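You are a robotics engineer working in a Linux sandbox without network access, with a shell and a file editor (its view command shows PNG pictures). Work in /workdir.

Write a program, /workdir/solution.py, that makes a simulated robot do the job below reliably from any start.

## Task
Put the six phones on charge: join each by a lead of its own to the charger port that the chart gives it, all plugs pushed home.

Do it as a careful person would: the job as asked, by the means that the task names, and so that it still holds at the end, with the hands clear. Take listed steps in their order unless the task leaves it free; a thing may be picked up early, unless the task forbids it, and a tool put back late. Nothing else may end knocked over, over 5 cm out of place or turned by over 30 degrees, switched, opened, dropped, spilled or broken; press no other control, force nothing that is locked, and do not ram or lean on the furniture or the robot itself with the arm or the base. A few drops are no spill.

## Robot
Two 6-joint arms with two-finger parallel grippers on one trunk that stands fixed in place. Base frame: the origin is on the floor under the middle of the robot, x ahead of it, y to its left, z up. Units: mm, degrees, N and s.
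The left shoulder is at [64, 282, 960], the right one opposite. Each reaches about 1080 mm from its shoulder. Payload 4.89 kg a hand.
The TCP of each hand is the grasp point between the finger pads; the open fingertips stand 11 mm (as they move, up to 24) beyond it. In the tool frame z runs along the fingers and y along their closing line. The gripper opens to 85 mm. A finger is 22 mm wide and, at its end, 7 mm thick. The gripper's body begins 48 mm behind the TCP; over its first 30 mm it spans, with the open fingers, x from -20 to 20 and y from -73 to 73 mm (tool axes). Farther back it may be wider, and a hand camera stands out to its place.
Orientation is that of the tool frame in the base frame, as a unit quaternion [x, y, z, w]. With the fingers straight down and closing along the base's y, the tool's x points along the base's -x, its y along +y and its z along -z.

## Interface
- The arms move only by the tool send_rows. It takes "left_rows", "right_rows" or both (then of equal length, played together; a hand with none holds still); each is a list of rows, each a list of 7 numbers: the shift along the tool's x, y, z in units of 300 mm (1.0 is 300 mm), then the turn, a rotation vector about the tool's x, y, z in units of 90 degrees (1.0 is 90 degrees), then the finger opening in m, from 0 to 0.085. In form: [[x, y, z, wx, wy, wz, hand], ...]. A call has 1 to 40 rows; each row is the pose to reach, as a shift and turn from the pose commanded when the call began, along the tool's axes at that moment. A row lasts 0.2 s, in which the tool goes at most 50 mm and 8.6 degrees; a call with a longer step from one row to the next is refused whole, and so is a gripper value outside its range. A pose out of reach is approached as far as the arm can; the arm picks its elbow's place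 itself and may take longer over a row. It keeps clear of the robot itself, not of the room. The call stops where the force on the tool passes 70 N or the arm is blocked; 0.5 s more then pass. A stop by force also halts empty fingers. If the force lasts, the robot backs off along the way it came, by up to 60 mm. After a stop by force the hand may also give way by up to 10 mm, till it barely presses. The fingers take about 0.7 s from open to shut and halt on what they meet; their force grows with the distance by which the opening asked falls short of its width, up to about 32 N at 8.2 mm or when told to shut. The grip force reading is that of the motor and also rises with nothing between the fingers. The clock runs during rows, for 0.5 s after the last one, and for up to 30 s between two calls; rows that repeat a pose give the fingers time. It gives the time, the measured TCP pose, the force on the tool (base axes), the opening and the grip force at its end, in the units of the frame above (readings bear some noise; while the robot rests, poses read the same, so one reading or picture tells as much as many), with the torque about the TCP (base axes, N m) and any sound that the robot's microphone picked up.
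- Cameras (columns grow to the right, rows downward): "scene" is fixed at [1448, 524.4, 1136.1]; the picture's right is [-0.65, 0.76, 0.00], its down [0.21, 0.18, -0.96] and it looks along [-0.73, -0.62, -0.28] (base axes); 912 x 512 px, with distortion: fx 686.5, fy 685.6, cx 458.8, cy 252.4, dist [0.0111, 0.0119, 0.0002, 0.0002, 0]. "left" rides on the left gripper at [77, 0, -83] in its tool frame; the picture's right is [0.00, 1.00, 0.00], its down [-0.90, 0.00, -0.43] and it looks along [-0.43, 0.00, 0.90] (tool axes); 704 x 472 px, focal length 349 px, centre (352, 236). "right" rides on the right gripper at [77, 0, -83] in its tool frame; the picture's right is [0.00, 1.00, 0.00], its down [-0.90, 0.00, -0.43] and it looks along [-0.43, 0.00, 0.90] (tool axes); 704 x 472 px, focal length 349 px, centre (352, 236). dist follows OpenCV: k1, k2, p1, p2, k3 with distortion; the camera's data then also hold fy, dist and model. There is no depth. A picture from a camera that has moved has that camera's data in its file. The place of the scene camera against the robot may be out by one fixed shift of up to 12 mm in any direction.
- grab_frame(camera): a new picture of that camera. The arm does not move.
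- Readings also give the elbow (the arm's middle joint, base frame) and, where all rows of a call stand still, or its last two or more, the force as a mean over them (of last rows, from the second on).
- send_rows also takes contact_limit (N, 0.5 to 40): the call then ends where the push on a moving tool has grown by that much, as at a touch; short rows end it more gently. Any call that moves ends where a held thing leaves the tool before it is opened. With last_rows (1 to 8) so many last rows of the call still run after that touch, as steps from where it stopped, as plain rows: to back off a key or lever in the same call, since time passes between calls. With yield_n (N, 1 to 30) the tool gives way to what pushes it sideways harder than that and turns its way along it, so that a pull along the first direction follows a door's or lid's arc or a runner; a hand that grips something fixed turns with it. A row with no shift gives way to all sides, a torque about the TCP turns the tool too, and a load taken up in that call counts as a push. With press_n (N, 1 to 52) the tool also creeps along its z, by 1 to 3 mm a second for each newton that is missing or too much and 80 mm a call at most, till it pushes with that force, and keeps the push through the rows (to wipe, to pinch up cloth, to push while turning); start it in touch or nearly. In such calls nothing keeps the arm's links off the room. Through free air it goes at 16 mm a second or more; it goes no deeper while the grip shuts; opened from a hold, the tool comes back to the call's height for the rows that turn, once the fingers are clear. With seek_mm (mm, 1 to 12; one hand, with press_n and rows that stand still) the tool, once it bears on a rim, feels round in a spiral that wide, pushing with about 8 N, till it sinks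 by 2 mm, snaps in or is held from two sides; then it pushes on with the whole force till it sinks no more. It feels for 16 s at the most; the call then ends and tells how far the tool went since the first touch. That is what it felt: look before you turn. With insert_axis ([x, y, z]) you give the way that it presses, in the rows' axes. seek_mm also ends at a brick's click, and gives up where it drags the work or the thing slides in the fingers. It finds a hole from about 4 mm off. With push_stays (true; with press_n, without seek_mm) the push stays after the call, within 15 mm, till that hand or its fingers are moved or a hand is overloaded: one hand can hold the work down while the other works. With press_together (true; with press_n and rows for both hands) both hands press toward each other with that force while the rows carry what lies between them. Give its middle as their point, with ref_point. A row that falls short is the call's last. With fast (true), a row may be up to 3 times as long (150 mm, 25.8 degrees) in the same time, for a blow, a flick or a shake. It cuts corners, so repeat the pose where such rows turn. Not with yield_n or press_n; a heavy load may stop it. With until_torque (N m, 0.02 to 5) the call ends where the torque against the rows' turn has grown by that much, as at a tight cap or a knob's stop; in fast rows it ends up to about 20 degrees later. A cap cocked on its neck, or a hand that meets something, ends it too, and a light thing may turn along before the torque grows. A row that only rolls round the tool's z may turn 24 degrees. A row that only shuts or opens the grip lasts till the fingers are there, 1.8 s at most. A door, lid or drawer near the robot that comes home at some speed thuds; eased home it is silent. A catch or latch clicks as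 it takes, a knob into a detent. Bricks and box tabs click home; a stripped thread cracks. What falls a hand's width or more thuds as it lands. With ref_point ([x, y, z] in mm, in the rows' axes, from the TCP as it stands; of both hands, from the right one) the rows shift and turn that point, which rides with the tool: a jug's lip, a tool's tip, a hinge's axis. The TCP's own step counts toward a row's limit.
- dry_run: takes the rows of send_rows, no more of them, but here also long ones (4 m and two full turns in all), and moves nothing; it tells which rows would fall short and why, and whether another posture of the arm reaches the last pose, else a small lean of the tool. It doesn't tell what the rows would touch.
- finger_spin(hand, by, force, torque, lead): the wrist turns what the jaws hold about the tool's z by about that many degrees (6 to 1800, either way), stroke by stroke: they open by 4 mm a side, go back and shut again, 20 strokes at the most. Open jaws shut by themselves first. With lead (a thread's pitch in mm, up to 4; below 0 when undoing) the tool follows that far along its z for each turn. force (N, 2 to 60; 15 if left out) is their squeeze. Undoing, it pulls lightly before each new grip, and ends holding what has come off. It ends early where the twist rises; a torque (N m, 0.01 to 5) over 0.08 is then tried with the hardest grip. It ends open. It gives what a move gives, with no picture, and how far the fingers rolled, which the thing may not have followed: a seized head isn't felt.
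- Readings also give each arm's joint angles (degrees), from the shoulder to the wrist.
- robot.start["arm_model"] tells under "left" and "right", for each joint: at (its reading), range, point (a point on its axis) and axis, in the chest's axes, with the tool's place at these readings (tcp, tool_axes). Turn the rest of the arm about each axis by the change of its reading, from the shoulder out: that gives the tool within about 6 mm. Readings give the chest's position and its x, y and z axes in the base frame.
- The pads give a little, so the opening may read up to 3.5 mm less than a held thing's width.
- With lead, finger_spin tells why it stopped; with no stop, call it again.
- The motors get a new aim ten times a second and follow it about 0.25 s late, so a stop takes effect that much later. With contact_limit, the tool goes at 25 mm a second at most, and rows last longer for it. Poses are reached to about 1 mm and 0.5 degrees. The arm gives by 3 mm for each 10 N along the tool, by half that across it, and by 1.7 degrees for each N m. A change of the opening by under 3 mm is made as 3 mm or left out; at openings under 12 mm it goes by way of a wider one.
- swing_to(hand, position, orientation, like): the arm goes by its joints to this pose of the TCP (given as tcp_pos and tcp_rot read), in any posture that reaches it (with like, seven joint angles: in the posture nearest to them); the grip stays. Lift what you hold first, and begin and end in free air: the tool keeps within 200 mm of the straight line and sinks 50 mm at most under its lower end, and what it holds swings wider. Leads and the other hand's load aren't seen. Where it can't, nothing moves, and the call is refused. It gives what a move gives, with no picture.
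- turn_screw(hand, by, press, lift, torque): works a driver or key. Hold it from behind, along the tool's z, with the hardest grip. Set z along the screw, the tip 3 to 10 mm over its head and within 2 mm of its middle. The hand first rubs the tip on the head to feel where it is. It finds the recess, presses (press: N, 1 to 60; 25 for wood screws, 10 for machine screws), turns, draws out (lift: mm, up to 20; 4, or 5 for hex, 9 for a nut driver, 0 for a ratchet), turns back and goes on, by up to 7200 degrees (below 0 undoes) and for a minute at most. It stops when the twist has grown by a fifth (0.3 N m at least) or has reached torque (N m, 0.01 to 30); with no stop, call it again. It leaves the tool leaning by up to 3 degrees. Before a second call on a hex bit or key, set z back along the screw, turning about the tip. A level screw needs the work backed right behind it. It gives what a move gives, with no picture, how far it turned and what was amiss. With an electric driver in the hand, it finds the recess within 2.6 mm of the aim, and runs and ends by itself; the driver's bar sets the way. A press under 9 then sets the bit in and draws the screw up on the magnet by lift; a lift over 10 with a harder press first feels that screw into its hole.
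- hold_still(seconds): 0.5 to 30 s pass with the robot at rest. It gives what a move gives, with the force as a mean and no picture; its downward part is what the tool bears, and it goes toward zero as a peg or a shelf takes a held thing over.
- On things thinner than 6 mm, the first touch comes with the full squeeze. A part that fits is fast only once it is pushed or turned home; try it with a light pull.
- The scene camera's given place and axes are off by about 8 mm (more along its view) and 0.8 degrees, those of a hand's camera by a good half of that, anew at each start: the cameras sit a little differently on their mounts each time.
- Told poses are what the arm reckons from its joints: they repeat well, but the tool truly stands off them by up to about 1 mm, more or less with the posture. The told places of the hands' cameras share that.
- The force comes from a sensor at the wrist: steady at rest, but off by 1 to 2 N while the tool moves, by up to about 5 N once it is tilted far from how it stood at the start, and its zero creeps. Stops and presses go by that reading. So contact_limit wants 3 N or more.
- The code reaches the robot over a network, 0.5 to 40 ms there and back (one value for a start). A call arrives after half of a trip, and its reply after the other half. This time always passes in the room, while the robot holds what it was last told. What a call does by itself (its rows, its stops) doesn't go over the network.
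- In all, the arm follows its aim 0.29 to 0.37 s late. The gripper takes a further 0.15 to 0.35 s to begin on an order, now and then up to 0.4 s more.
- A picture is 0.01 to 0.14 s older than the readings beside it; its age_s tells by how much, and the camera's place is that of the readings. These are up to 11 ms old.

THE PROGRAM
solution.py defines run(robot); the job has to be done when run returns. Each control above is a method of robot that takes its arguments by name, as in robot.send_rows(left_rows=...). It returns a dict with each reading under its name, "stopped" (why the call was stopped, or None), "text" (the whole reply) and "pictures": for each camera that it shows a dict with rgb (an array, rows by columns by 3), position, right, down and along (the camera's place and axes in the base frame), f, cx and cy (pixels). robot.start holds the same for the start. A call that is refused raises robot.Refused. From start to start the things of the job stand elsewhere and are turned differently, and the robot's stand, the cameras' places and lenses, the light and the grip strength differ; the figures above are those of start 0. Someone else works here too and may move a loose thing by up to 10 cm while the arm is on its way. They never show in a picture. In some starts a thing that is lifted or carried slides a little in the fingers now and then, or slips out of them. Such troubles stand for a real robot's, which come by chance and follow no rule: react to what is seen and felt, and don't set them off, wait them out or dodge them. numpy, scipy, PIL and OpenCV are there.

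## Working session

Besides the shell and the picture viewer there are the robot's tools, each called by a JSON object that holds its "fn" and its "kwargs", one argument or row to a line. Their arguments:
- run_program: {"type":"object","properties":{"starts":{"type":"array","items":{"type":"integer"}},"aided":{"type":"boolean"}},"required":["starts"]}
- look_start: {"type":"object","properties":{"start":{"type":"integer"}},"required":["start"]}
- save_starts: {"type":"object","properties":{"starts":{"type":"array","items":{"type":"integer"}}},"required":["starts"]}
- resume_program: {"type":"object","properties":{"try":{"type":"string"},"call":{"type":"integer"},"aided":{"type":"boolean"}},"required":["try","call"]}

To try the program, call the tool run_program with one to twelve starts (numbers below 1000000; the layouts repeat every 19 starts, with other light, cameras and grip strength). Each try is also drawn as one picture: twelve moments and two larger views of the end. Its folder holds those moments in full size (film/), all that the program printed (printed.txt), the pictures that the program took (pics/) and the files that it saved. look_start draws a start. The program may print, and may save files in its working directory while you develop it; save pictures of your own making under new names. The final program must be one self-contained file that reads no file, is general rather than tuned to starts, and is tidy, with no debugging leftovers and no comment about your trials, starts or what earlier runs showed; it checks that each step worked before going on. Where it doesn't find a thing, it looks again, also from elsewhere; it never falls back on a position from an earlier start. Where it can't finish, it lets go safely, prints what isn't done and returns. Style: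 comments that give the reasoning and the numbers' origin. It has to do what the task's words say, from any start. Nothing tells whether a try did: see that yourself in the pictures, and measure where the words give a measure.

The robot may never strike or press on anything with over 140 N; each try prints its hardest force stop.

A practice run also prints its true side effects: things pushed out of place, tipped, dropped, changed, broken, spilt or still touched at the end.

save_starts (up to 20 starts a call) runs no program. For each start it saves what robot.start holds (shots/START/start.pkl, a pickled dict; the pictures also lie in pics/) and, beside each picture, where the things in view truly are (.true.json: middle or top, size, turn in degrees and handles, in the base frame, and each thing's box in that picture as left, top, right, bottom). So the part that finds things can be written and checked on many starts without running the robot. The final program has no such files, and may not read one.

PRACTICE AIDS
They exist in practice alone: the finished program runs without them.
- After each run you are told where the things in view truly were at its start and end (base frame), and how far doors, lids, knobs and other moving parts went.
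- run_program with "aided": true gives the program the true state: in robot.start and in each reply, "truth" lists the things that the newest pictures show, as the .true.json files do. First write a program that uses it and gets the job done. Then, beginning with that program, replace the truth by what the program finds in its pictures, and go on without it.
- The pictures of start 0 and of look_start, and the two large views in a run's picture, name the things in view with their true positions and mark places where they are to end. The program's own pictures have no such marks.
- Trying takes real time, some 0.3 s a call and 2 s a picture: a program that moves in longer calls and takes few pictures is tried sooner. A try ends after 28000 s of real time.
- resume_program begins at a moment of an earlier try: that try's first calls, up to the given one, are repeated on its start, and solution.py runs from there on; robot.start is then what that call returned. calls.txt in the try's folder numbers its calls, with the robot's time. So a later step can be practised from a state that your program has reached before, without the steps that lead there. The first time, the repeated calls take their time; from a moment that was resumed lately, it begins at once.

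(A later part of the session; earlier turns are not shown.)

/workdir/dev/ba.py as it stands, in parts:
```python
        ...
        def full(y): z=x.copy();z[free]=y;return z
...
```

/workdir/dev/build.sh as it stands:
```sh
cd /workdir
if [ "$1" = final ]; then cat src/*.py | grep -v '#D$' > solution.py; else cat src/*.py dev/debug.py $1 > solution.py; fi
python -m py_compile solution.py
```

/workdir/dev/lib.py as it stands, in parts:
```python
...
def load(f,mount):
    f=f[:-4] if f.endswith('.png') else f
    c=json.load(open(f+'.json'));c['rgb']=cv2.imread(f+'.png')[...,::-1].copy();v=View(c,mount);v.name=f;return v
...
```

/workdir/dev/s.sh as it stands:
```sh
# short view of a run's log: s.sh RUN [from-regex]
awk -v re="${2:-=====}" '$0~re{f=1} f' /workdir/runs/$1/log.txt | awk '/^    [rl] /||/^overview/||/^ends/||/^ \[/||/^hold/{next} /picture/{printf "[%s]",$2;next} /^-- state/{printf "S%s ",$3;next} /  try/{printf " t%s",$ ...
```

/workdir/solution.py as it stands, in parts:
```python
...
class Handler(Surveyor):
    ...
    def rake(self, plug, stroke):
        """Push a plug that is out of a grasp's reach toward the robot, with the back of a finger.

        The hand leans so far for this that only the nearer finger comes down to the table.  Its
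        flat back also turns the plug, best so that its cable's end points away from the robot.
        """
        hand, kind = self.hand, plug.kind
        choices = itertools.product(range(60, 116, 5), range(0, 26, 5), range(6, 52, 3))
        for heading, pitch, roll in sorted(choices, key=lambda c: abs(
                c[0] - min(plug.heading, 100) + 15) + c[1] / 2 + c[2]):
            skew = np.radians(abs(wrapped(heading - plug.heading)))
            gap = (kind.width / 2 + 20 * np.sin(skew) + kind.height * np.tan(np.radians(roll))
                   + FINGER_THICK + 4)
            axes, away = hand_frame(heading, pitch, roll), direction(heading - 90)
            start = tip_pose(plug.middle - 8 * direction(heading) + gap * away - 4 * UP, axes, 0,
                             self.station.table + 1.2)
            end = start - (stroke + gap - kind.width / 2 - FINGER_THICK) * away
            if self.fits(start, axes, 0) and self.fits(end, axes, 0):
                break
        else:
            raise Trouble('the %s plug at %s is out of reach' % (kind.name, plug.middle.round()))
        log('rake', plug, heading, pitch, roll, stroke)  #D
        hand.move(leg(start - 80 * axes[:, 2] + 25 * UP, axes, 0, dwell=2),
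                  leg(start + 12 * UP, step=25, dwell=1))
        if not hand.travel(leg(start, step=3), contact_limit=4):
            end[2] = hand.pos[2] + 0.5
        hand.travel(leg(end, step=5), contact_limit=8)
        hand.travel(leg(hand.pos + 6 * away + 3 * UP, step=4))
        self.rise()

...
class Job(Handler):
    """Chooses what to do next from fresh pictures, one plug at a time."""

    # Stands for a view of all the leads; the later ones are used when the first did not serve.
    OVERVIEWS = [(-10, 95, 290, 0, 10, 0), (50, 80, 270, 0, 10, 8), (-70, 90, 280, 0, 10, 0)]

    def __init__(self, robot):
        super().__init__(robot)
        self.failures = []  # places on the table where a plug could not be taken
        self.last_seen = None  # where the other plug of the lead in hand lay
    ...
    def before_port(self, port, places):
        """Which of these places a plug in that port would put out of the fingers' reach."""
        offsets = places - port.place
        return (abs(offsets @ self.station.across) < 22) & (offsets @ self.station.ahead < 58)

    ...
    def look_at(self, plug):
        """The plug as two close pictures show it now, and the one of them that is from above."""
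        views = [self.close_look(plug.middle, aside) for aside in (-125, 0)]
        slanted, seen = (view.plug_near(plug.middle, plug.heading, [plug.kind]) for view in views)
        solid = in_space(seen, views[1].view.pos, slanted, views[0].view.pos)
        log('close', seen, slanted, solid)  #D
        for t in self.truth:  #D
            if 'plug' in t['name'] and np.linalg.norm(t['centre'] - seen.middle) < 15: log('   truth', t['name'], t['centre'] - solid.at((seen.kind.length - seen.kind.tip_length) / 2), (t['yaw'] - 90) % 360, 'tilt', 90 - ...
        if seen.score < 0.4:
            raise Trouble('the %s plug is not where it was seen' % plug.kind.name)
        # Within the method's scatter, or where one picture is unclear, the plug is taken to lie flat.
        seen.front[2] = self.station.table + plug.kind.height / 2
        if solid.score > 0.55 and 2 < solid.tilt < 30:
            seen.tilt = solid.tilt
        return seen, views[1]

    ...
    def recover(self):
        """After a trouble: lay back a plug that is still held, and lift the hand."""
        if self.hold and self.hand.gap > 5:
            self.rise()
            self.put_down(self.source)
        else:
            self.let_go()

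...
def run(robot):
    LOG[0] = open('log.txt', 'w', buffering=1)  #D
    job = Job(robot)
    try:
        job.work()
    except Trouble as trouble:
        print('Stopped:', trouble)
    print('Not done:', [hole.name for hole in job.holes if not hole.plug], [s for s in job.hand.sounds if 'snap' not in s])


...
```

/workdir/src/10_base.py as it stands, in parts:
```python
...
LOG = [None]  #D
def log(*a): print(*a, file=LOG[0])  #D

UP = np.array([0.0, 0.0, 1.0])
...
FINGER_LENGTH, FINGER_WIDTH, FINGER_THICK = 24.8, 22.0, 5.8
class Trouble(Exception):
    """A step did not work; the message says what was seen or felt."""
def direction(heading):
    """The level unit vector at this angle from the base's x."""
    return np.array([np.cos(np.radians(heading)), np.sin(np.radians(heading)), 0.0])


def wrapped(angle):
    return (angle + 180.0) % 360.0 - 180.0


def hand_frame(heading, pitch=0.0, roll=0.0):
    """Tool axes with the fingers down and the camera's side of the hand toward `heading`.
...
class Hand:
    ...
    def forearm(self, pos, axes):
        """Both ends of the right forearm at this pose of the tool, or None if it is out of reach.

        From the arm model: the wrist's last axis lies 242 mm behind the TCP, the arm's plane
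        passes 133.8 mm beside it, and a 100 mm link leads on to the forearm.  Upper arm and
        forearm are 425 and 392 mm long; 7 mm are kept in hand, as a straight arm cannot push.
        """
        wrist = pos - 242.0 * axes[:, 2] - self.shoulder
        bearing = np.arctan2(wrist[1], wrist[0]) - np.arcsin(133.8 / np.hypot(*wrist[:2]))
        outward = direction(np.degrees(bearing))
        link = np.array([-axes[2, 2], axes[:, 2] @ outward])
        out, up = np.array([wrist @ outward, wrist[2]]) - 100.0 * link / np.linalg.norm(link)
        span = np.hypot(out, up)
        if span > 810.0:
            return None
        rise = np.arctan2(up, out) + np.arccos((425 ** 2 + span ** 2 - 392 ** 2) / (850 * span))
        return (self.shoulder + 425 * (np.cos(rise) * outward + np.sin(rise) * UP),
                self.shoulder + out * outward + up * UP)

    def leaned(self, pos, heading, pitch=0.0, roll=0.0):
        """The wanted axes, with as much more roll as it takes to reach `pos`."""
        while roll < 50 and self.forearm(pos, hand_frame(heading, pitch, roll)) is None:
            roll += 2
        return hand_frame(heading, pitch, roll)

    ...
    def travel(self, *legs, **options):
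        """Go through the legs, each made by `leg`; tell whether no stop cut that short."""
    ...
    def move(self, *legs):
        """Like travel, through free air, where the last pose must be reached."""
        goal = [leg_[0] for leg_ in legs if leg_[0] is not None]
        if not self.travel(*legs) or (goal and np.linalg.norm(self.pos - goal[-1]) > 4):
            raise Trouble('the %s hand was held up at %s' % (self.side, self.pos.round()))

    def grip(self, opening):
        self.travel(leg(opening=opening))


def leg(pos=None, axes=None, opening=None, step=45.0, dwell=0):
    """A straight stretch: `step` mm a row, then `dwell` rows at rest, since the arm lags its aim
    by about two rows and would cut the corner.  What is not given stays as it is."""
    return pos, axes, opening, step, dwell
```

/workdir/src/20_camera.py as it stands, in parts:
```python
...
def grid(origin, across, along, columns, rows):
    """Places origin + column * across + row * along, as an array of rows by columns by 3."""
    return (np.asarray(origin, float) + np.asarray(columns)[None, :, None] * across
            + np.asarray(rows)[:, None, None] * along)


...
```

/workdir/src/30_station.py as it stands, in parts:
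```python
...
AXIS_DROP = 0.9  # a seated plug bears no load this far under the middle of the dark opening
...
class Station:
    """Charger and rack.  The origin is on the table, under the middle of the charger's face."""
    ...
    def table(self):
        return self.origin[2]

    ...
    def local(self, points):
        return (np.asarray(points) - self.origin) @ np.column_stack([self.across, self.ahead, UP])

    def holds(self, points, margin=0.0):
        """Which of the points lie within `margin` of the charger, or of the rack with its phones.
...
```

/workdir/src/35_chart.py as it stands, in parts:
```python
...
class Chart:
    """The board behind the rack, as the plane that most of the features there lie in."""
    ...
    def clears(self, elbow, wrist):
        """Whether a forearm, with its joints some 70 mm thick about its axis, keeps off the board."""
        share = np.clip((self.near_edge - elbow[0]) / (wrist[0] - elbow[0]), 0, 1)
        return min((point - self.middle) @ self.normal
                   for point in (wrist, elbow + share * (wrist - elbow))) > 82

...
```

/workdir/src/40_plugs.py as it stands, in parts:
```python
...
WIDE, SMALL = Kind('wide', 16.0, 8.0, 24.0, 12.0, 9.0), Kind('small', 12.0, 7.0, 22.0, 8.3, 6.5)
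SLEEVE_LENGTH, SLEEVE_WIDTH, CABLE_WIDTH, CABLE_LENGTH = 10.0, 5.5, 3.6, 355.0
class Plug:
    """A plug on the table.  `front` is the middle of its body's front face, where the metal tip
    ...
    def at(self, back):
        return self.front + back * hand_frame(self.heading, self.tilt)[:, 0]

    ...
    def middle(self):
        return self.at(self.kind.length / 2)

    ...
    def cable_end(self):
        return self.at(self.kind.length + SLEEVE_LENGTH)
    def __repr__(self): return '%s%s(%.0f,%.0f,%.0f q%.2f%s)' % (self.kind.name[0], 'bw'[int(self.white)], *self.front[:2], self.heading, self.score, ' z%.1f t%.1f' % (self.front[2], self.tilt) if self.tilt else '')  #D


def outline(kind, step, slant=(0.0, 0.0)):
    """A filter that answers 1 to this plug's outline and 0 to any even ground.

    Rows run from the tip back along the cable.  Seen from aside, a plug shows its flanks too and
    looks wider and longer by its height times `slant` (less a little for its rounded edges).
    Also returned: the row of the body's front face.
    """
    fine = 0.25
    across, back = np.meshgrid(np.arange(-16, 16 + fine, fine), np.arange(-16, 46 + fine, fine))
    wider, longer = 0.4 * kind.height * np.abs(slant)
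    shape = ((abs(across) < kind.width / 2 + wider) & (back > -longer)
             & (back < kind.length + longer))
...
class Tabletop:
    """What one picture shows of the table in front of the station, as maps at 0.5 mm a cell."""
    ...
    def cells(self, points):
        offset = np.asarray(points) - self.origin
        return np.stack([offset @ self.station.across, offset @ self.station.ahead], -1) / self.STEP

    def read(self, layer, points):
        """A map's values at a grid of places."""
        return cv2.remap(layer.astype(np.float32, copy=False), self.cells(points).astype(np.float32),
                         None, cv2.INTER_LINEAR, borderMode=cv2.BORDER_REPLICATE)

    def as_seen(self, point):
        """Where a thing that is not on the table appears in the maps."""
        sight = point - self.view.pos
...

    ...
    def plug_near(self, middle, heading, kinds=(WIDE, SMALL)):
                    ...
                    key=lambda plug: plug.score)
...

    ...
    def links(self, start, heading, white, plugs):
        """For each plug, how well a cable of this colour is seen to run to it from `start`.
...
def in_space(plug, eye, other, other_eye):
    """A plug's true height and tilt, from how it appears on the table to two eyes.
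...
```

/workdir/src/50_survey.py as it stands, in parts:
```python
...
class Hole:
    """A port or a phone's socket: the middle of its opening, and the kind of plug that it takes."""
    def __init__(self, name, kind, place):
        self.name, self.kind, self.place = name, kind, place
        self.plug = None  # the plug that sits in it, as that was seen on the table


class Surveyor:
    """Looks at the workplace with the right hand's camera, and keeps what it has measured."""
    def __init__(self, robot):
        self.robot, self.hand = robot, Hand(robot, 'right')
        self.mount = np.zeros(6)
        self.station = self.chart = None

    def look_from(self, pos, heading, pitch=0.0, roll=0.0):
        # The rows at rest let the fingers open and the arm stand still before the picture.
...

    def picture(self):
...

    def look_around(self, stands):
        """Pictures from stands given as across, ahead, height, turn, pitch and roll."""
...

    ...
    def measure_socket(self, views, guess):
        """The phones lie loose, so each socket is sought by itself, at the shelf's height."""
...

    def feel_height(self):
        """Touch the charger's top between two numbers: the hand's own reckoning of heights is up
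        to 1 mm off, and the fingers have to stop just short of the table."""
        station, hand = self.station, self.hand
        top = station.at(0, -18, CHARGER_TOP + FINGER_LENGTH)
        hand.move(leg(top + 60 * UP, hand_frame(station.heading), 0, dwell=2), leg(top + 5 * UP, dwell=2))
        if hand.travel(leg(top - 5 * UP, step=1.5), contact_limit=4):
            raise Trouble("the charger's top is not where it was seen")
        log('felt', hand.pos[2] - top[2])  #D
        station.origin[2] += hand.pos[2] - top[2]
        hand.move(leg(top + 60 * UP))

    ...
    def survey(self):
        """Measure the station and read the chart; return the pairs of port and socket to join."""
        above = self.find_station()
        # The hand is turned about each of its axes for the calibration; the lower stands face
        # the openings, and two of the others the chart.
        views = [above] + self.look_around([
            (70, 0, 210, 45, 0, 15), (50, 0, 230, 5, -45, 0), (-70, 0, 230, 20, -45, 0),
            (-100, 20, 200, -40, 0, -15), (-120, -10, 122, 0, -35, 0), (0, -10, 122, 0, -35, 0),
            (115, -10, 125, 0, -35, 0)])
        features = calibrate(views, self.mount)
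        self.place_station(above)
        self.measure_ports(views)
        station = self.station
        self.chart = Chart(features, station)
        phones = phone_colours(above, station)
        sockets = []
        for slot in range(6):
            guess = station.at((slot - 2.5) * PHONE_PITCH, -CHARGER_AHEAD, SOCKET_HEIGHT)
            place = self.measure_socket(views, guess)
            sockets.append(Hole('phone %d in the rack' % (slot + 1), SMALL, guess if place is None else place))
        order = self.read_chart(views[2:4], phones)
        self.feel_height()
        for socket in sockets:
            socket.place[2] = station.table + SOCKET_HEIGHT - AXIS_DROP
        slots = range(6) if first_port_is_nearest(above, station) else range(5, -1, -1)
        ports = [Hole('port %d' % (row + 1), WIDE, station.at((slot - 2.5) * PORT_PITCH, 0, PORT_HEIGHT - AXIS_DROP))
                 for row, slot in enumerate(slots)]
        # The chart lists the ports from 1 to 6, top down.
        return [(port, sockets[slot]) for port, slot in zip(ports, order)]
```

```bash
cd /workdir
cp -r src dev/src_v1
python - <<'E'
s=open('src/10_base.py').read()
s=s.replace("""        forearm are 425 and 392 mm long; 7 mm are kept in hand, as a straight arm cannot push.
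        \"\"\"""","""        forearm are 425 and 392 mm long; 7 mm are kept in hand, as a straight arm cannot push.
        The last joint ends where the hand's heading is 5 degrees left of the arm's bearing.
        \"\"\"""")
s=s.replace("""        if span > 810.0:
            return None""","""        twist = np.degrees(np.arctan2(axes[1, 0], axes[0, 0]) - bearing) % 360
        if span > 810.0 or not 10 < twist < 220:
            return None""")
s=s.replace("""        while roll < 50 and self.forearm(pos, hand_frame(heading, pitch, roll)) is None:
            roll += 2
        return hand_frame(heading, pitch, roll)""","""        choices = [hand_frame(heading, pitch, more) for more in np.arange(roll, 51, 2)]
        return next((axes for axes in choices if self.forearm(pos, axes) is not None), choices[0])""")
open('src/10_base.py','w').write(s)

s=open('src/50_survey.py').read()
s=s.replace("""        self.plug = None  # the plug that sits in it, as that was seen on the table
""","""        self.partner = None  # the hole that the chart joins it to
        self.end = None  # the end of a lead that sits in it
""")
s=s.replace("""        return [(port, sockets[slot]) for port, slot in zip(ports, order)]""","""        for port, slot in zip(ports, order):
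            port.partner, sockets[slot].partner = sockets[slot], port
        self.holes = ports + sockets""")
s=s.replace("""        self.station = self.chart = None
""","""        self.station = self.chart = None
        self.holes = []
""")
s=s.replace('''"""Measure the station and read the chart; return the pairs of port and socket to join."""''','''"""Measure the station's holes, and pair them as the chart says."""''')
s=s.replace('''    def feel_height(self):''','''    def measure_again(self, socket):
        """A phone may have been nudged since the survey."""
        across = self.station.local(socket.place)[0]
        views = self.look_around([(min(across, 115) + aside, -10, 135, 0, -35, 0) for aside in (-70, 0)])
        place = self.measure_socket(views, socket.place + AXIS_DROP * UP)
        if place is not None:
            socket.place[:2] = place[:2]

    def feel_height(self):''')
open('src/50_survey.py','w').write(s)
E
cat > src/60_skills.py <<'E'


# --------------------------------------------------------------------------- handling a plug

CARRY_HEIGHT = 92.0  # of the fingertips: over the phones and the cables that hang from them
GIVE = 0.42  # mm that the hand gives for each N along a plug, as read after pushes
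FOLLOWS = 0.78  # the share of a fingertip's way that a plug pressed under it goes along

# The gripper as boxes: half width, half depth less half the opening, and the span along the tool.
HULL = np.array([(11, 6, 5, 24.8), (11, 9, -13, 5), (14, 30, -48, -13), (20, 55, -78, -48),
                 (40, 35, -150, -78), (55, 45, -300, -150)])
FINGER_FRONT = np.array([-FINGER_WIDTH / 2, 0, FINGER_LENGTH])  # between the tips' front corners


class End:
    """One end of a lead, followed from picture to picture and into its hole."""

    def __init__(self, plug):
        self.plug, self.kind, self.white = plug, plug.kind, plug.white  # as last seen
        self.twin = self.hole = None
        self.in_sight = True
        self.failures = 0


class Hold:
    """An end in the fingers.  `front` is the middle of its body's front face in the tool's axes;
    the plug is level when the hand has this pitch and roll."""

    def __init__(self, end, front, pitch, roll=0.0):
        self.end, self.kind = end, end.kind
        self.front, self.pitch, self.roll = front, pitch, roll


class Grasp:
    """A way to take a plug by its flanks: with this turn, pitch and roll against the plug."""

    def __init__(self, plug, turn, pitch, roll, table):
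        self.turn, self.pitch, self.roll = turn, pitch, roll
        kind, skew, heading = plug.kind, np.radians(abs(turn)), plug.heading + turn
        self.opening = kind.width * np.cos(skew) + 30 * np.sin(skew) + 8
        self.axes = hand_frame(heading, pitch + plug.tilt, roll)
        # The fingers stay 3 mm short of the plug's front, and more where they lean over it.
        lead = 3 + 18 * np.tan(np.radians(pitch)) - kind.length / 2
        corner = plug.middle + hand_frame(heading, plug.tilt) @ [lead, 0, kind.height / 2 - 0.4]
        lowest = min((self.axes @ [x * FINGER_WIDTH, y * (self.opening / 2 + FINGER_THICK), 0])[2]
                     for x in (0, 1) for y in (-1, 1))
        corner[2] = max(corner[2], table + 0.4 - lowest)
        self.pos = corner - self.axes @ FINGER_FRONT
        # When rolled, the upper finger must still meet 3 mm of the flank.
        raised = ((self.opening + kind.width) / 2 + FINGER_THICK) * np.sin(np.radians(roll))
        self.bites = raised < kind.height - 3


def touches(pos, axes, opening, points, girths):
    """Whether the gripper at this pose comes within their girths of any of the points."""
    x, y, z = ((points - pos) @ axes).T[..., None]
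    width, depth, back, front = HULL.T
    girths = girths[:, None]
    return ((abs(x) < width + 1) & (abs(y) < depth + opening / 2 + girths)
            & (z > back) & (z < front + girths)).any()


class Handler(Surveyor):
    """The things that the hand can do with one plug."""

    def __init__(self, robot):
        super().__init__(robot)
        self.ends = []
        self.hold = None
        self.bias = 0.0  # by how much the holes were felt to lie across from their seen places

    def fits(self, pos, axes, opening, ends=()):
        """Whether the arm reaches this pose, clear of the chart, the furniture and these ends."""
        forearm = self.hand.forearm(pos, axes)
        if forearm is None or not self.chart.clears(*forearm):
            return False
        hull = pos + np.array([[x * width, y * (depth + opening / 2), z]
                               for width, depth, back, front in HULL for x in (-1, 1)
                               for y in (-1, 0, 1) for z in np.linspace(back, front, 4)]) @ axes.T
        return not (self.station.holds(hull, 0.5).any()
                    or any(touches(pos, axes, opening, *end.plug.spine()) for end in ends))

    def others(self, end):
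        return [other for other in self.ends if other is not end]

    def seated(self):
        return [end for end in self.ends if end.hole]

    def rise(self, **options):
        """Lift the hand along its fingers to the carrying height; tell whether it got there."""
        hand = self.hand
        lift = self.station.table + CARRY_HEIGHT + FINGER_LENGTH - hand.pos[2]
        away = -hand.axes[:, 2] * lift / max(-hand.axes[2, 2], 0.6)
        return lift <= 0 or hand.travel(leg(hand.pos + min(lift, 10) * UP, step=5),
                                        leg(hand.pos + away, step=30), **options)

    def above(self, pos, heading, pitch=0.0, roll=0.0):
        """The leg to the carrying height over a pose."""
        over = np.append(pos[:2], self.station.table + CARRY_HEIGHT + FINGER_LENGTH)
        return leg(over, self.hand.leaned(over, heading, pitch, roll), step=35)

    def close_look(self, point, aside=0.0):
        """Look at a place on the table from 200 mm, with the open fingers over all cables."""
        heading = self.station.heading
        for roll in range(0, 50, 4):
            axes = hand_frame(heading, 0, roll)
            pos = point + aside * self.station.across - (105 + 1.5 * roll) * axes[:, 2]
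            if self.hand.forearm(pos, axes) is not None:
                break
        return Tabletop(self.look_from(pos, heading, 0, roll), self.station)

    def plan_grasp(self, plug, pitches, others):
        """The least skewed grasp that the arm can make among these other ends, or None.

        The pads square a plug that lies up to 10 degrees off their line or 6 degrees off level.
        """
        choices = itertools.product(range(-10, 11, 5), pitches, range(0, 7, 2))
        for choice in sorted(choices, key=lambda choice: np.square(choice) @ [1, 0.5, 6]):
            grasp = Grasp(plug, *choice, self.station.table)
            if grasp.bites and self.fits(grasp.pos, grasp.axes, grasp.opening, others):
                return grasp
        return None

    def come_over(self, end, over, axes, top):
        """Bring the shut fingers to just above a plug; `top` is a close view of it.

        They come down where the least is seen beside the plug and only then pass over it, and so
        push aside any cable that hangs or lies above it.
        """
        hand = self.hand
        sideways, along = direction(end.plug.heading - 90), direction(end.plug.heading)

        def clutter(offset):
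            patch = grid(end.plug.middle + offset * sideways, sideways, along, range(-8, 9), range(-16, 20))
            return (top.read(top.cover, patch).mean() + abs(offset) / 400
                    + (not self.fits(over + offset * sideways, axes, 0, self.seated())))

        offset = min((-16, 16, -22, 22, -28, 28, 0), key=clutter)
        entry = over + offset * sideways
        hand.move(leg(entry - 85 * axes[:, 2] / -axes[2, 2], axes, 0, dwell=2),
                  leg(entry - 35 * axes[:, 2], step=30))
        hand.travel(leg(entry, step=5, dwell=1), leg(over, step=5, dwell=1), contact_limit=5)
        log('  entry', offset, hand.pos - over)  #D
        if np.linalg.norm(hand.pos - over) > 4:
            raise Trouble('the way to the %s plug is barred' % end.kind.name)

    def take(self, end, grasp, top):
        """Pick a plug off the table."""
        hand, kind, plug = self.hand, end.kind, end.plug
        log('take', plug, grasp.turn, grasp.pitch, grasp.roll)  #D
        self.come_over(end, grasp.pos + (kind.height + 1.5) * UP, grasp.axes, top)
        hand.grip(grasp.opening)
        if not hand.travel(leg(grasp.pos, step=2), contact_limit=4):
            # They stand on something; if that is a cable, they can pass over it and still bite.
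            if hand.pos[2] - grasp.pos[2] > CABLE_WIDTH + 1:
                raise Trouble('something lies beside the %s plug' % kind.name)
            hand.travel(leg(hand.pos + 0.4 * UP))
        hand.grip(0)
        if hand.gap > kind.width + 2.2 and hand.pos[2] < grasp.pos[2] + 2:
            # A cable is caught along with the plug: take the plug above it.
            hand.grip(grasp.opening)
            hand.travel(leg(grasp.pos + CABLE_WIDTH * UP))
            hand.grip(0)
        if not -1.5 < hand.gap - kind.width < 2.2:
            raise Trouble('the fingers closed to %.1f mm on the %s plug' % (hand.gap, kind.name))
        # The pads turn the plug about its middle until it lies square between them.
        along = hand_frame(0, grasp.pitch).T @ direction(0)
        front = hand.axes.T @ (plug.middle - hand.pos) * [1, 0, 1] - kind.length / 2 * along
        log('hold', front, hand.gap)  #D
        self.hold = Hold(end, front, grasp.pitch)
        if not self.rise(contact_limit=6):
            raise Trouble('the %s plug is caught under something, or has slipped' % kind.name)
        if abs(hand.gap - kind.width) > 1.5:
            raise Trouble('the %s plug does not sit square in the fingers' % kind.name)

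    def put_down(self, plug):
        """Lay the held end on the table, where this plug lies."""
        hand, hold = self.hand, self.hold
        log('put down', plug)  #D
        pos = plug.front - hand_frame(plug.heading, hold.pitch, hold.roll) @ hold.front
        if np.linalg.norm((pos - hand.pos)[:2]) > 12:
            self.rise()
            hand.travel(self.above(pos, plug.heading, hold.pitch, hold.roll), leg(dwell=1))
        axes = hand.leaned(pos + 20 * UP, plug.heading, hold.pitch, hold.roll)
        hand.travel(leg(pos + 20 * UP, axes, step=25, dwell=1))
        hand.travel(leg(pos - UP, step=3), contact_limit=4)
        hold.end.plug = plug
        self.let_go()

    def let_go(self):
        self.hand.grip(min(self.hand.gap + 9, 85))
        self.hold = None
        self.rise()

    def slide(self, end, shift, turn, top):
        """Press a fingertip on a plug and draw it along over the table by this shift and turn.

        This needs no room beside the plug, and the hand may lean as far as the reach asks for.
        """
        hand, plug, way = self.hand, end.plug, shift / FOLLOWS
        # The finger begins on the plug's trailing side, as it creeps forward over it.
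        sideways = direction(plug.heading - 90)
        early = np.clip((shift - way) @ sideways / 2, 2 - end.kind.width / 2, end.kind.width / 2 - 2)
        choices = itertools.product((0, 8, 16), range(-180, 180, 15), range(-42, 49, 6))
        for back, skew, roll in sorted(choices, key=lambda choice: (
                3 * choice[0] + abs(wrapped(2 * choice[1])) / 8 + abs(choice[2])
                + abs(wrapped(plug.heading + choice[1] - self.station.heading)) / 10)):
            spot = plug.at(end.kind.length / 2 + back) + early * sideways + end.kind.height / 2 * UP
            edge = [0, -np.sign(roll) * FINGER_THICK, FINGER_LENGTH]
            axes, last_axes = (hand_frame(plug.heading + skew + more, 0, roll) for more in (0, turn))
            first, last = spot - axes @ edge, spot + way - last_axes @ edge
            if all(self.fits(*pose, 0, self.seated()) for pose in ((first, axes), (last, last_axes))):
                break
        else:
            raise Trouble('the %s plug at %s is out of reach' % (end.kind.name, plug.middle.round()))
        log('slide', plug, shift[:2], '%.0f' % turn, 'hand', back, skew, roll)  #D
        self.come_over(end, first + 2 * UP, axes, top)
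        hand.travel(leg(first - 6 * UP, step=2), contact_limit=4)
        # 1.2 mm beyond the touch make some 4 N.
        pressed = (hand.pos[2] - first[2] - 1.2) * UP
        log('  pressed', pressed[2])  #D
        hand.travel(leg(first + pressed, dwell=1), leg(last + pressed, last_axes, step=5, dwell=1),
                    leg(last + pressed + 5 * UP), contact_limit=12)
        end.plug = plug.moved(shift, turn)
        self.rise()

    def seat_pose(self, hole, front, pitch, roll):
        """The hand's pose when a plug that it holds so is home in this hole."""
        axes = hand_frame(self.station.heading, pitch, roll)
        return hole.place - axes @ front, axes

    def pitches_for(self, hole):
        """With which pitches of the hand a plug from the table can be put into this hole."""
        good = []
        for pitch in (0, 5, 10, 15):
            front = np.array([-14.0, 0, 21]) - [0.3 * pitch, 0, 0]
            seat, axes = self.seat_pose(hole, front, pitch, 0)
            before = seat + (hole.kind.tip_length + 5) * self.station.ahead
            forearms = [self.hand.forearm(pos, hand_frame(self.station.heading, pitch, 1)) for pos in (seat, before)]
            if all(forearm is not None and self.chart.clears(*forearm) for forearm in forearms):
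                good.append(pitch)
        return good

    def push(self, force, stretch):
        """Push the held plug along its axis during this leg; return whether it snapped in."""
        hand, heard, ahead = self.hand, len(self.hand.sounds), self.station.ahead
        hand.travel(stretch, press_n=force, insert_axis=[float(x) for x in hand.aim_axes.T @ -ahead])
        # The commanded pose now lies deeper than the hand, by what the arm gives.
        hand.aim = hand.pos - GIVE * (hand.force @ ahead) * ahead
        return any('snap' in sound for sound in hand.sounds[heard:])

    def push_home(self, hole):
        """Push home a plug whose tip is in the hole; return whether it snapped in.

        The snap takes some 16 N.  A plug that is more than 3 degrees askew jams half way, so the
        hand then rocks about the opening, mostly so as to raise a plug's nose.
        """
        hand, station = self.hand, self.station
        if self.push(22, leg(dwell=6)):
            return True
        pos, axes = hand.pos, hand.axes
        for pitch, roll in ((0, 4), (0, -4), (-4, 0), (-8, 0), (4, 0), (0, 0)):
            turn = Rotation.from_rotvec(pitch * station.across + roll * station.ahead, degrees=True)
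            to, to_axes = hole.place + turn.apply(pos - hole.place), turn.as_matrix() @ axes
            forearm = hand.forearm(to, to_axes)
            if forearm is not None and self.chart.clears(*forearm):
                slack = hand.aim + hand.aim_axes @ self.hold.front - (to + to_axes @ self.hold.front)
                snapped = self.push(22, leg(to + (slack @ station.ahead) * station.ahead, to_axes, step=1.5, dwell=3))
                log('  rock', pitch, roll, 'depth %.1f' % self.depth_in(hole), snapped)  #D
                if snapped:
                    return True
        return False

    def held_front(self):
        return self.hand.pos + self.hand.axes @ self.hold.front

    def depth_in(self, hole):
        return self.hold.kind.tip_length - (self.held_front() - hole.place) @ self.station.ahead

    def insert(self, hole):
        """Put the held plug into the hole, push it home and let it go."""
        hand, station, hold = self.hand, self.station, self.hold
        seat, axes = self.seat_pose(hole, hold.front, hold.pitch, hold.roll)
        before = seat + self.bias * station.across + (hold.kind.tip_length + 4) * station.ahead
        log('insert', hole.name, seat, self.bias)  #D
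        # The plug comes straight down just in front of the hole, so that it cannot drive a cable
        # before it; but it passes beside one that hangs from a phone above, and then nudges that.
        entry = before + 3 * station.ahead
        for other in self.holes:
            apart = (hole.place - other.place) @ station.across
            if other.end and abs(apart) < 24 and other.place[2] > hole.place[2] + 10:
                entry += (np.copysign(24, apart) - apart) * station.across
        hand.move(self.above(entry, station.heading, hold.pitch, hold.roll), leg(dwell=1),
                  leg(entry + 20 * UP, hand.leaned(entry, station.heading, hold.pitch, hold.roll), step=20))
        if not hand.travel(leg(entry, step=5, dwell=1), leg(before, axes, step=5, dwell=1), contact_limit=6):
            raise Trouble('the way to %s is barred' % hole.name)
        self.peek()  #D
        # An opening's funnel takes a plug from 1.1 mm off, so tries 1.6 mm apart leave no gap.
        for aside, up in ((0, 0), (1, 0), (-1, 0), (0, 1), (0, -1), (1, 1), (-1, 1), (1, -1), (-1, -1)):
            if aside or up:
                self.draw_back(before)
                hand.move(leg(before + 1.6 * (aside * station.across + up * UP), axes, dwell=1))
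            # A light push tells the hole from its rim; a phone slides back up to 2 mm under it.
            snapped = self.push(10, leg(dwell=6))
            log('  try', aside, up, 'depth %.1f' % self.depth_in(hole), snapped)  #D
            if snapped or self.depth_in(hole) > 2.2 and self.push_home(hole):
                self.bias += 0.5 * np.clip((hand.pos - seat) @ station.across - self.bias, -2, 2)
                hand.travel(leg(hand.pos, step=4, dwell=1))
                log('SEATED', hole.name, (aside, up), 'off', hand.pos - seat, 'F', hand.force)  #D
                front = np.append(self.held_front()[:2], hole.place[2])
                hole.end, hold.end.hole = hold.end, hole
                hold.end.plug = Plug(hold.kind, front, station.heading, hold.end.white, 1.0)
                self.let_go()
                return
            if self.depth_in(hole) > 4 or self.depth_in(hole) < -2:
                break
        self.peek('failed')  #D
        self.draw_back(entry)
        hole.misses += 1
        raise Trouble('the plug does not go into %s' % hole.name)

    def draw_back(self, to):
        """Take the plug straight out of a hole, as far as `to` lies in front of it."""
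        ahead = self.station.ahead
        self.hand.travel(leg(self.hand.pos + ((to - self.hand.pos) @ ahead) * ahead, step=6, dwell=1))

    def pull_leaning(self, end):
        """Take a seated plug with the hand leaning outward, and draw it out again.

        A plug picked off the table lies square to the fingers, so the hand must be upright to put
        it in, and upright it does not reach the farthest holes.  At 28 degrees the pads bear on
        two opposite edges of the body, straight across its diagonal, and so do not twist it.
        """
        hand, kind, front = self.hand, end.kind, end.plug.front
        axes = hand_frame(self.station.heading, 0, 28)
        # 8.5 mm behind the body's front, the lower finger clears the shelf.
        pos = front - axes @ [-19.5, 0, 14]
        hand.move(leg(pos - 40 * axes[:, 2], axes, kind.width + 12, dwell=3))
        if not hand.travel(leg(pos, step=5, dwell=2), contact_limit=5):
            raise Trouble('the way to the plug in %s is barred' % end.hole.name)
        hand.grip(0)
        if abs(hand.gap - np.hypot(kind.width, kind.height)) > 2:
            raise Trouble('the fingers closed to %.1f mm on the seated plug' % hand.gap)
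        self.hold = Hold(end, hand.axes.T @ (front - hand.pos) * [1, 0, 1], 0, 28)
        end.hole.end = end.hole = None
        heard = len(hand.sounds)
        hand.move(leg(hand.pos + 22 * self.station.ahead, step=3, dwell=1))
        del hand.sounds[heard:]
E
python - <<'E'
s=open('/workdir/src/40_plugs.py').read()
s=s.replace("""        return self.at(self.kind.length + SLEEVE_LENGTH)
""","""        return self.at(self.kind.length + SLEEVE_LENGTH)

    def spine(self):
        \"\"\"Points along its axis from the tip to the sleeve's end, and its half width at each.\"\"\"
        kind = self.kind
        backs = np.arange(-kind.tip_length, kind.length + SLEEVE_LENGTH + 1, 3.0)
        widths = np.select([backs < 0, backs < kind.length + 1], [kind.tip_width, kind.width], SLEEVE_WIDTH)
        return self.at(backs[:, None]), widths / 2

    def moved(self, shift, turn):
        \"\"\"The same plug lying flat, shifted and turned about its middle.\"\"\"
        heading = (self.heading + turn) % 360
        front = self.middle + shift - self.kind.length / 2 * direction(heading)
        return Plug(self.kind, front, heading, self.white, self.score)
""")
open('/workdir/src/40_plugs.py','w').write(s)
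s=open('/workdir/src/50_survey.py').read()
s=s.replace("""        self.end = None  # the end of a lead that sits in it
""","""        self.end = None  # the end of a lead that sits in it
        self.misses = 0  # how often a plug has not gone in since the hole was measured
""")
open('/workdir/src/50_survey.py','w').write(s)
E
cat > /workdir/src/70_job.py <<'E'


# ------------------------------------------------------------------------------------ the job

class Job(Handler):
    """Chooses what to do next from fresh pictures, one plug at a time."""

    # Stands for a view of all the leads; the later ones are used when the first did not serve.
    OVERVIEWS = [(-10, 95, 290, 0, 10, 0), (70, 80, 270, 0, 10, 10), (-90, 90, 280, 0, 10, 0)]

    def __init__(self, robot):
        super().__init__(robot)
        self.troubles = 0

    def across(self, point):
        return self.station.local(point)[0]

    def loose(self):
        return [end for end in self.ends if not end.hole]

    def overview(self):
        """Look at all the leads, and bring what is known of their ends up to date."""
        view, = self.look_around([self.OVERVIEWS[self.troubles % len(self.OVERVIEWS)]])
        top = Tabletop(view, self.station)
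        # Plugs that are in their holes appear in the picture too, shifted by their height.
        seated = [top.as_seen(end.plug.at(back)) for end in self.seated() for back in (6, 18, 30)]
        plugs = [plug for plug in top.plugs()
                 if all(np.linalg.norm(plug.middle - place) > 11 for place in seated)]
        self.adopt(top, self.follow(top, plugs))
        log('overview', [end.plug if end.in_sight else ('?', end.plug) for end in self.loose()])  #D
        return top

    def follow(self, top, plugs):
        """Match the known loose ends with the plugs now seen; return the plugs left over.

        Most plugs stay where they were, so the cost soon levels off with distance: one that was
        dragged far cannot take the place of one that lies still.  An end may also be hidden.
        """
        loose = self.loose()
        costs = np.full((len(loose), len(plugs) + len(loose)), 1.5)
        for (row, end), (column, plug) in itertools.product(enumerate(loose), enumerate(plugs)):
            distance = np.linalg.norm((plug.middle - end.plug.middle)[:2])
            costs[row, column] = (1 - np.exp(-distance / 25) + distance / 600
                                  + abs(wrapped(plug.heading - end.plug.heading)) / 900
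                                  + 3 * max(0.65 - plug.score, 0)
                                  + 0.9 * (plug.white != end.white) + 0.4 * (plug.kind is not end.kind))
        columns = linear_sum_assignment(costs)[1]
        for end, column in zip(loose, columns):
            end.in_sight = column < len(plugs)
            if end.in_sight:
                end.plug = top.plug_near(plugs[column].middle, plugs[column].heading, [end.kind])
        return [plug for column, plug in enumerate(plugs) if column not in columns]

    def adopt(self, top, plugs):
        """Make leads of those plugs that a cable is seen to join.

        Where two cables run together, it helps that a lead's ends mostly lie near each other.
        """
        wide, small = ([plug for plug in plugs if plug.kind is kind and plug.score > 0.5]
                       for kind in (WIDE, SMALL))
        if len(self.ends) >= len(self.holes) or not wide or not small:
            return
        likely = np.array([[
            (link + np.exp(-np.linalg.norm(one.middle - other.middle) / 80)
             + 3 * min(one.score, other.score, 0.65)) * (one.white == other.white)
            for link, other in zip(top.links(one.cable_end, one.heading, one.white, small), small)]
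            for one in wide])
        log('adopt', wide, small, likely * 10)  #D
        for row, column in sorted(zip(*linear_sum_assignment(likely, maximize=True)),
                                  key=lambda pair: -likely[pair]):
            if likely[row, column] > 2.35 and len(self.ends) < len(self.holes):
                one, other = End(wide[row]), End(small[column])
                one.twin, other.twin = other, one
                self.ends += [one, other]

    def look_at(self, end):
        """Measure a loose plug in two close pictures; return the one that is from above."""
        plug = end.plug
        views = [self.close_look(plug.middle, aside) for aside in (-125, 0)]
        slanted, seen = (view.plug_near(plug.middle, plug.heading, [end.kind]) for view in views)
        solid = in_space(seen, views[1].view.pos, slanted, views[0].view.pos)
        log('close', seen, slanted, solid)  #D
        for t in self.truth:  #D
            if 'plug' in t['name'] and np.linalg.norm(t['centre'] - seen.middle) < 15: log('   truth', t['name'], t['centre'] - solid.at((seen.kind.length - seen.kind.tip_length) / 2), (t['yaw'] - 90) % 360, 'tilt', 90 - t['tilt'])  #D
        if seen.score < 0.4:
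            raise Trouble('the %s plug is not where it was seen' % end.kind.name)
        # Within the method's scatter, or where one picture is unclear, the plug is taken to lie flat.
        seen.front[2] = self.station.table + end.kind.height / 2
        if solid.score > 0.55 and 1.5 < solid.tilt < 30:
            seen.tilt = solid.tilt + 1.5
        end.plug = seen
        return views[1]

    def before_port(self, port, places):
        """Which of these places a plug in that port would put out of the fingers' reach."""
        offsets = places - port.place
        return (abs(offsets @ self.station.across) < 22) & (offsets @ self.station.ahead < 56)

    def in_the_way(self, plug, goals, other):
        """For which goals the plug, or the cable that it trails, would close in on the other."""
        spine = other.spine()[0][::3, :2]
        path = np.array([plug.at(back) + share * (1 - back / 130) * (goals - plug.middle)
                         for back in (5, 20, 45, 70) for share in (0, 0.25, 0.5, 0.75, 1)])[..., :2]
        apart = np.linalg.norm(path[..., None, :] - spine, axis=-1).min(-1).reshape(4, 5, -1)
        room = np.array([25, 25, 12, 12])[:, None]
        return (apart[:, 1:].min(1) < np.minimum(room, apart[:, 0] - 1)).any(0) | (apart[:2, -1].min(0) < 23)

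    def better_place(self, end, top, pitches, port, claims):
        """The plug as it would lie at the nearest place where it can be taken squarely.

        It keeps clear of `port`, and of the ways that other plugs claim for themselves.
        """
        station, plug = self.station, end.plug
        places = grid(station.at(0, 0, end.kind.height / 2), station.across, station.ahead,
                      np.arange(-215, 230, 5), np.arange(36, 190, 5)).reshape(-1, 3)
        clutter = np.where(top.on_table > 0, top.cover, 1).astype(np.float32)
        cv2.line(clutter, *top.cells(plug.at(np.array([[-8], [55]]))).round().astype(int).tolist(),
                 0, int(22 / top.STEP))
        clutter = cv2.blur(clutter, (int(40 / top.STEP), int(36 / top.STEP)))
        distances = np.linalg.norm(places - plug.middle, axis=1)
        costs = distances + 200 * top.read(clutter, places[None])[0]
        costs += 1000 * (distances < 18) * end.stuck
        for hole in self.holes:
            if hole is port or hole.kind is WIDE and hole.end:
                costs += 1000 * self.before_port(hole, places)
        for other in self.loose():
            if other is not end:
                claimed = any(other is claimant for claimant, _ in claims)
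                costs += (1000 if claimed else 90) * self.in_the_way(plug, places, other.plug)
        for index in np.argsort(costs):
            for heading in (np.clip(wrapped(plug.heading - station.heading), -25, 15), -20):
                laid = plug.moved(places[index] - plug.middle, station.heading + heading - plug.heading)
                # 8 mm of reach are kept in hand, since a plug never slides quite as it is meant to.
                grasp = Grasp(laid, 0, max(pitches), 4, station.table)
                if (self.hand.forearm(grasp.pos + 8 * station.across, grasp.axes) is not None
                        and self.plan_grasp(laid, pitches, self.seated())
                        and not any(self.in_the_way(claimant.plug, goal[None], laid)[0]
                                    for claimant, goal in claims)):
                    return laid
        raise Trouble('there is no room for the %s plug' % end.kind.name)

    def shift(self, end, top, pitches, port, claims=()):
        """Slide a plug to a better place, or else first a plug that lies in its way there."""
        goal = self.better_place(end, top, pitches, port, claims)
        log('shift', end.plug, 'to', goal)  #D
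        claims = [*claims, (end, goal.middle)]
        in_the_way = [other for other in self.loose() if all(other is not one for one, _ in claims)
                      and self.in_the_way(end.plug, goal.middle[None], other.plug)[0]]
        if in_the_way and len(claims) < 4:
            other = min(in_the_way, key=lambda other: np.linalg.norm(other.plug.middle - end.plug.middle))
            return self.shift(other, top, [0], port, claims)
        self.subject = end
        for _ in range(6):
            close = self.close_look(end.plug.middle)
            seen = close.plug_near(end.plug.middle, end.plug.heading, [end.kind])
            log('  at', seen)  #D
            if seen.score < 0.45:
                break
            seen.front[2] = self.station.table + end.kind.height / 2
            end.plug = seen
            shift, turn = (goal.middle - seen.middle) * [1, 1, 0], wrapped(goal.heading - seen.heading)
            if np.linalg.norm(shift) < 6 and abs(turn) < 12:
                break
            # Over a longer stroke the fingertip would creep off the plug.
            strokes = max(1, np.ceil(np.linalg.norm(shift) / 42), np.ceil(abs(turn) / 50))
            self.slide(end, shift / strokes, turn / strokes, close)
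            end.stuck = False
            if strokes == 1:
                break

    def stand_in(self, hole):
        """The hole itself if an upright hand reaches it, else the nearest free one that it does."""
        spares = [other for other in self.holes
                  if other.kind is hole.kind and not other.end and self.pitches_for(other)]
        if not spares:
            raise Trouble('%s is out of reach' % hole.name)
        return min(spares, key=lambda other: np.linalg.norm(other.place - hole.place))

    def must_wait(self, socket):
        """Whether filling this socket now would stand in the way of the work that is left.

        Its cable would hang before the ports up to there, and the last socket within easy reach
        is needed as a stand-in for one beyond it.
        """
        empty = [hole for hole in self.holes if not hole.end and hole is not socket]
        easy = [bool(self.pitches_for(hole)) for hole in empty if hole.kind is SMALL]
        return (any(hole.kind is WIDE and self.across(hole.place) < self.across(socket.place) + 24
                    for hole in empty)
                or bool(easy and not any(easy) and self.pitches_for(socket)))

    def choose(self):
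        """The end to deal with next and its hole.

        The ports are filled from the robot outward, each from the nearest lead that is left, and
        each lead's phone follows as soon as it may.  So the finished loops, which stand in the
        air, keep clear of most of the plugs that still lie on the table.
        """
        moves = [(1000 * self.must_wait(end.twin.hole.partner) - 300, end, end.twin.hole.partner)
                 for end in self.ends if end.kind is SMALL and end.twin.hole
                 and end.hole is not end.twin.hole.partner]
        ports = [hole for hole in self.holes if hole.kind is WIDE and not hole.end]
        if ports:
            port = min(ports, key=lambda hole: self.across(hole.place))
            moves += [(self.across(end.plug.middle + end.twin.plug.middle - self.station.origin) / 2, end, port)
                      for end in self.loose() if end.kind is WIDE]
        if not moves:
            raise Trouble('no free lead is to be seen')
        return min(moves, key=lambda move: move[0] + 40 * max(move[1].failures - 2, 0) ** 2)[1:]

    def step(self):
        """Do the next thing toward filling a hole."""
        parked = [end for end in self.seated() if end.kind is SMALL and end.hole is not end.twin.hole.partner]
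        if parked:
            self.subject = parked[0]
            self.pull_leaning(parked[0])
            return self.insert(parked[0].twin.hole.partner)
        top = self.overview()
        end, hole = self.choose()
        self.subject = end
        log('=====', end.plug, 'for', hole.name)  #D
        if hole.misses and hole.kind is SMALL:
            self.measure_again(hole)
            hole.misses = 0
        target = self.stand_in(hole)
        pitches, port = self.pitches_for(target), hole if hole.kind is WIDE else None
        # A loose plug right before the port would end up under the one that goes in there.
        for other in self.loose():
            if port and other is not end and other.failures < 3 and self.before_port(port, other.plug.middle):
                return self.shift(other, top, [0], port)
        if end.stuck or not self.plan_grasp(end.plug, pitches, self.others(end)):
            return self.shift(end, top, pitches, None if port is None else port)
        close = self.look_at(end)
        grasp = self.plan_grasp(end.plug, pitches, self.others(end))
        end.stuck = True
        if grasp:
            self.source = end.plug
            self.take(end, grasp, close)
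            end.stuck = False
            self.insert(target)

    def recover(self):
        """After a trouble: lay back a plug that is still held, and lift the hand."""
        if self.hold and self.hand.gap > 5:
            self.put_down(self.source)
        else:
            if self.hold:
                end = self.hold.end
                end.plug = end.plug.moved((self.held_front() - end.plug.front) * [1, 1, 0], 0)
            self.let_go()

    def done(self, hole):
        return bool(hole.end and hole.end.twin.hole is hole.partner)

    def work(self):
        self.survey()
        log('pitches', [(hole.name, self.pitches_for(hole)) for hole in self.holes])  #D
        for _ in range(120):
            if all(self.done(hole) for hole in self.holes) or self.troubles > 30:
                break
            try:
                self.subject = None
                self.step()
            except Trouble as trouble:
                log('TROUBLE', trouble)  #D
                self.troubles += 1
                if self.subject:
                    self.subject.failures += 1
                self.recover()
        self.overview()


def run(robot):
    job = Job(robot)
    try:
        job.work()
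    except Trouble as trouble:
        print('Stopped:', trouble)
    print('Not done:', [hole.name for hole in job.holes if not job.done(hole)])
E
cd /workdir; sed -i 's/^        self.failures = 0$/        self.stuck = False  # it could not be taken where it lies now\n        self.failures = 0/' src/60_skills.py
cat > dev/debug.py <<'E'


class Counting:
    def __init__(self, robot): self.r, self.n, self.start = robot, 0, robot.start
    def __getattr__(self, name):
        def call(**kw):
            self.n += 1
            return getattr(self.r, name)(**kw)
        return call
def P2(p): return p and (p.kind.name, p.front, p.heading, p.white, p.score, p.tilt)
def P1(t): return t and Plug(WIDE if t[0] == 'wide' else SMALL, *t[1:])
def dump(job):
    st, H, E = job.station, job.holes, job.ends
    pickle.dump(dict(n=job.robot.n, mount=job.mount, station=(st.origin, st.heading, st.cast), chart=job.chart.__dict__,
        holes=[(h.name, h.kind.name, h.place, H.index(h.partner)) for h in H],
        ends=[(P2(e.plug), e.white, E.index(e.twin), H.index(e.hole) if e.hole else None, e.failures, e.stuck) for e in E],
        source=P2(getattr(job, 'source', None)),
        extra={k: v for k, v in job.__dict__.items() if k in ('bias', 'troubles')}), open('state_%03d.pkl' % job.robot.n, 'wb'))
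def restore(job, path):
    D = pickle.load(open(path, 'rb')); job.mount[:] = D['mount']; job.station = Station(*D['station'][:2]); job.station.cast = D['station'][2]
    job.chart = Chart.__new__(Chart); job.chart.__dict__ = D['chart']; job.__dict__.update(D['extra'])
    H = job.holes = [Hole(name, WIDE if kind == 'wide' else SMALL, place) for name, kind, place, _ in D['holes']]
    for h, d in zip(H, D['holes']): h.partner = H[d[3]]
    E = job.ends = [End(P1(d[0])) for d in D['ends']]
    for e, d in zip(E, D['ends']):
        e.white, e.twin, e.failures, e.stuck = d[1], E[d[2]], d[4], d[5]
        if d[3] is not None: e.hole = H[d[3]]; e.hole.end = e
    job.source = P1(D['source']); job.robot.n = D['n']; job.survey = lambda: None
def peek(job, tag=''):
    job.picture(); hand, hold = job.hand, job.hold
    if hold:
        c = hand.pos + hand.axes @ hold.front + (hold.kind.length - hold.kind.tip_length) / 2 * job.station.ahead
        for t in job.truth:
            if t['name'].startswith(hold.kind.name) and np.linalg.norm(t['centre'] - c) < 14: log('   in hand', tag, t['centre'] - c, (t['yaw'] - 90) % 360, t['tilt'], t['foot_top_z'])
class Abort(Exception): pass
_step, _picture, _recover = Job.step, Surveyor.picture, Job.recover
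def step(self, *a):
    dump(self); log('-- state', self.robot.n); self.n_steps = getattr(self, 'n_steps', 0) + 1
    if self.n_steps > MAX_STEPS: self.picture(); raise Abort
    return _step(self, *a)
def recover(self):
    self.n_troubles = getattr(self, 'n_troubles', 0) + 1
    if self.n_troubles > MAX_TROUBLES: self.picture(); raise Abort
    return _recover(self)
Job.step, Job.recover, Job.peek = step, recover, peek
MAX_TROUBLES, MAX_STEPS = 6, 36
def begin(robot):
    LOG[0] = open('log.txt', 'w', buffering=1)
    resumed = robot.start['clock'] > 0
    if 'arm_model' not in robot.start: robot.start['arm_model'] = {s: dict(point=[[60, y, 0]]) for s, y in (('left', 420), ('right', -420))}
    job = Job(Counting(robot))
    if resumed: restore(job, '/workdir/' + open('/workdir/dev/resume.txt').read().strip())
    return job
def run(robot):
    job = begin(robot)
    try: job.work()
    except Trouble as trouble: print('Stopped:', trouble)
    except Abort: print('ABORT')
    print('Not done:', [hole.name for hole in job.holes if not hole.end], 'troubles', getattr(job, 'n_troubles', 0), [s for s in job.hand.sounds if 'snap' not in s])
E
cat > dev/s.py <<'E'
"""short log view: s.py RUN [from-state [to-state]]"""
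import sys,re
a=sys.argv; lo=int(a[2]) if len(a)>2 else 0; hi=int(a[3]) if len(a)>3 else 1e9
n=0; out=''
for l in open('/workdir/runs/%s/log.txt'%a[1]):
    w=l.split()
    if l.startswith('-- state'): n=int(w[2]); out+='\nS%d'%n if lo<=n<=hi else ''; continue
    if not n or not lo<=n<=hi or not w: continue
    if re.match(r'    [rl] ',l):
        if 'heard' in l and 'snap' not in l: out+=' HEARD'+l[l.index('heard')+5:].strip()
        if 'stopped' in l and 'force on the tool changed' not in l: out+=' STOP:'+l[l.index('stopped'):].strip()[-45:]
        continue
    if w[0]=='overview':
        m=re.findall(r"\('\?', (\w\w\([^)]*\))",l); out+=(' HIDDEN '+' '.join(m)) if m else ''; continue
    if w[0] in('adopt','hold','pressed','truth') or w[0].startswith('['): continue
    if w[0]=='picture': out+='[%s]'%w[1]
    elif w[0]=='=====': out+=' %s %s>%s'%(w[1],w[2],''.join(w[4:6]))
    elif w[0]=='close': out+=' %s %s'%(w[2].strip(')'),' '.join(w[7:]).strip(')'))
    elif w[0]=='take': out+=' take'+','.join(w[-3:])
    elif w[0]=='entry': out+=' e'+w[1]
    elif w[0]=='insert': out+=' ins'
    elif w[0]=='try': out+=' t'+w[4]
    elif w[0]=='rock': out+=' r'+w[4]
    elif w[0]=='in': out+=re.sub(r' +',' ',l[l.index('hand')+4:l.rindex('[')]).rstrip()
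    elif w[0]=='SEATED': out+=' OK'+re.sub(r' +',' ',l[l.index('('):l.index(' F ')]).replace('(0, 0)','').replace(' off','')
    elif w[0]=='shift': out+=' shift %s>%s'%(w[1],w[4][2:])
    elif w[0]=='at': out+=' @%s %s'%(w[1][3:],w[2].strip(')'))
    elif w[0]=='slide': out+=' sl'+','.join(w[-3:])
    else: out+=' '+' '.join(w)
print(out)
E
rm dev/s.sh; sh dev/build.sh
```

```text
(no output)
```

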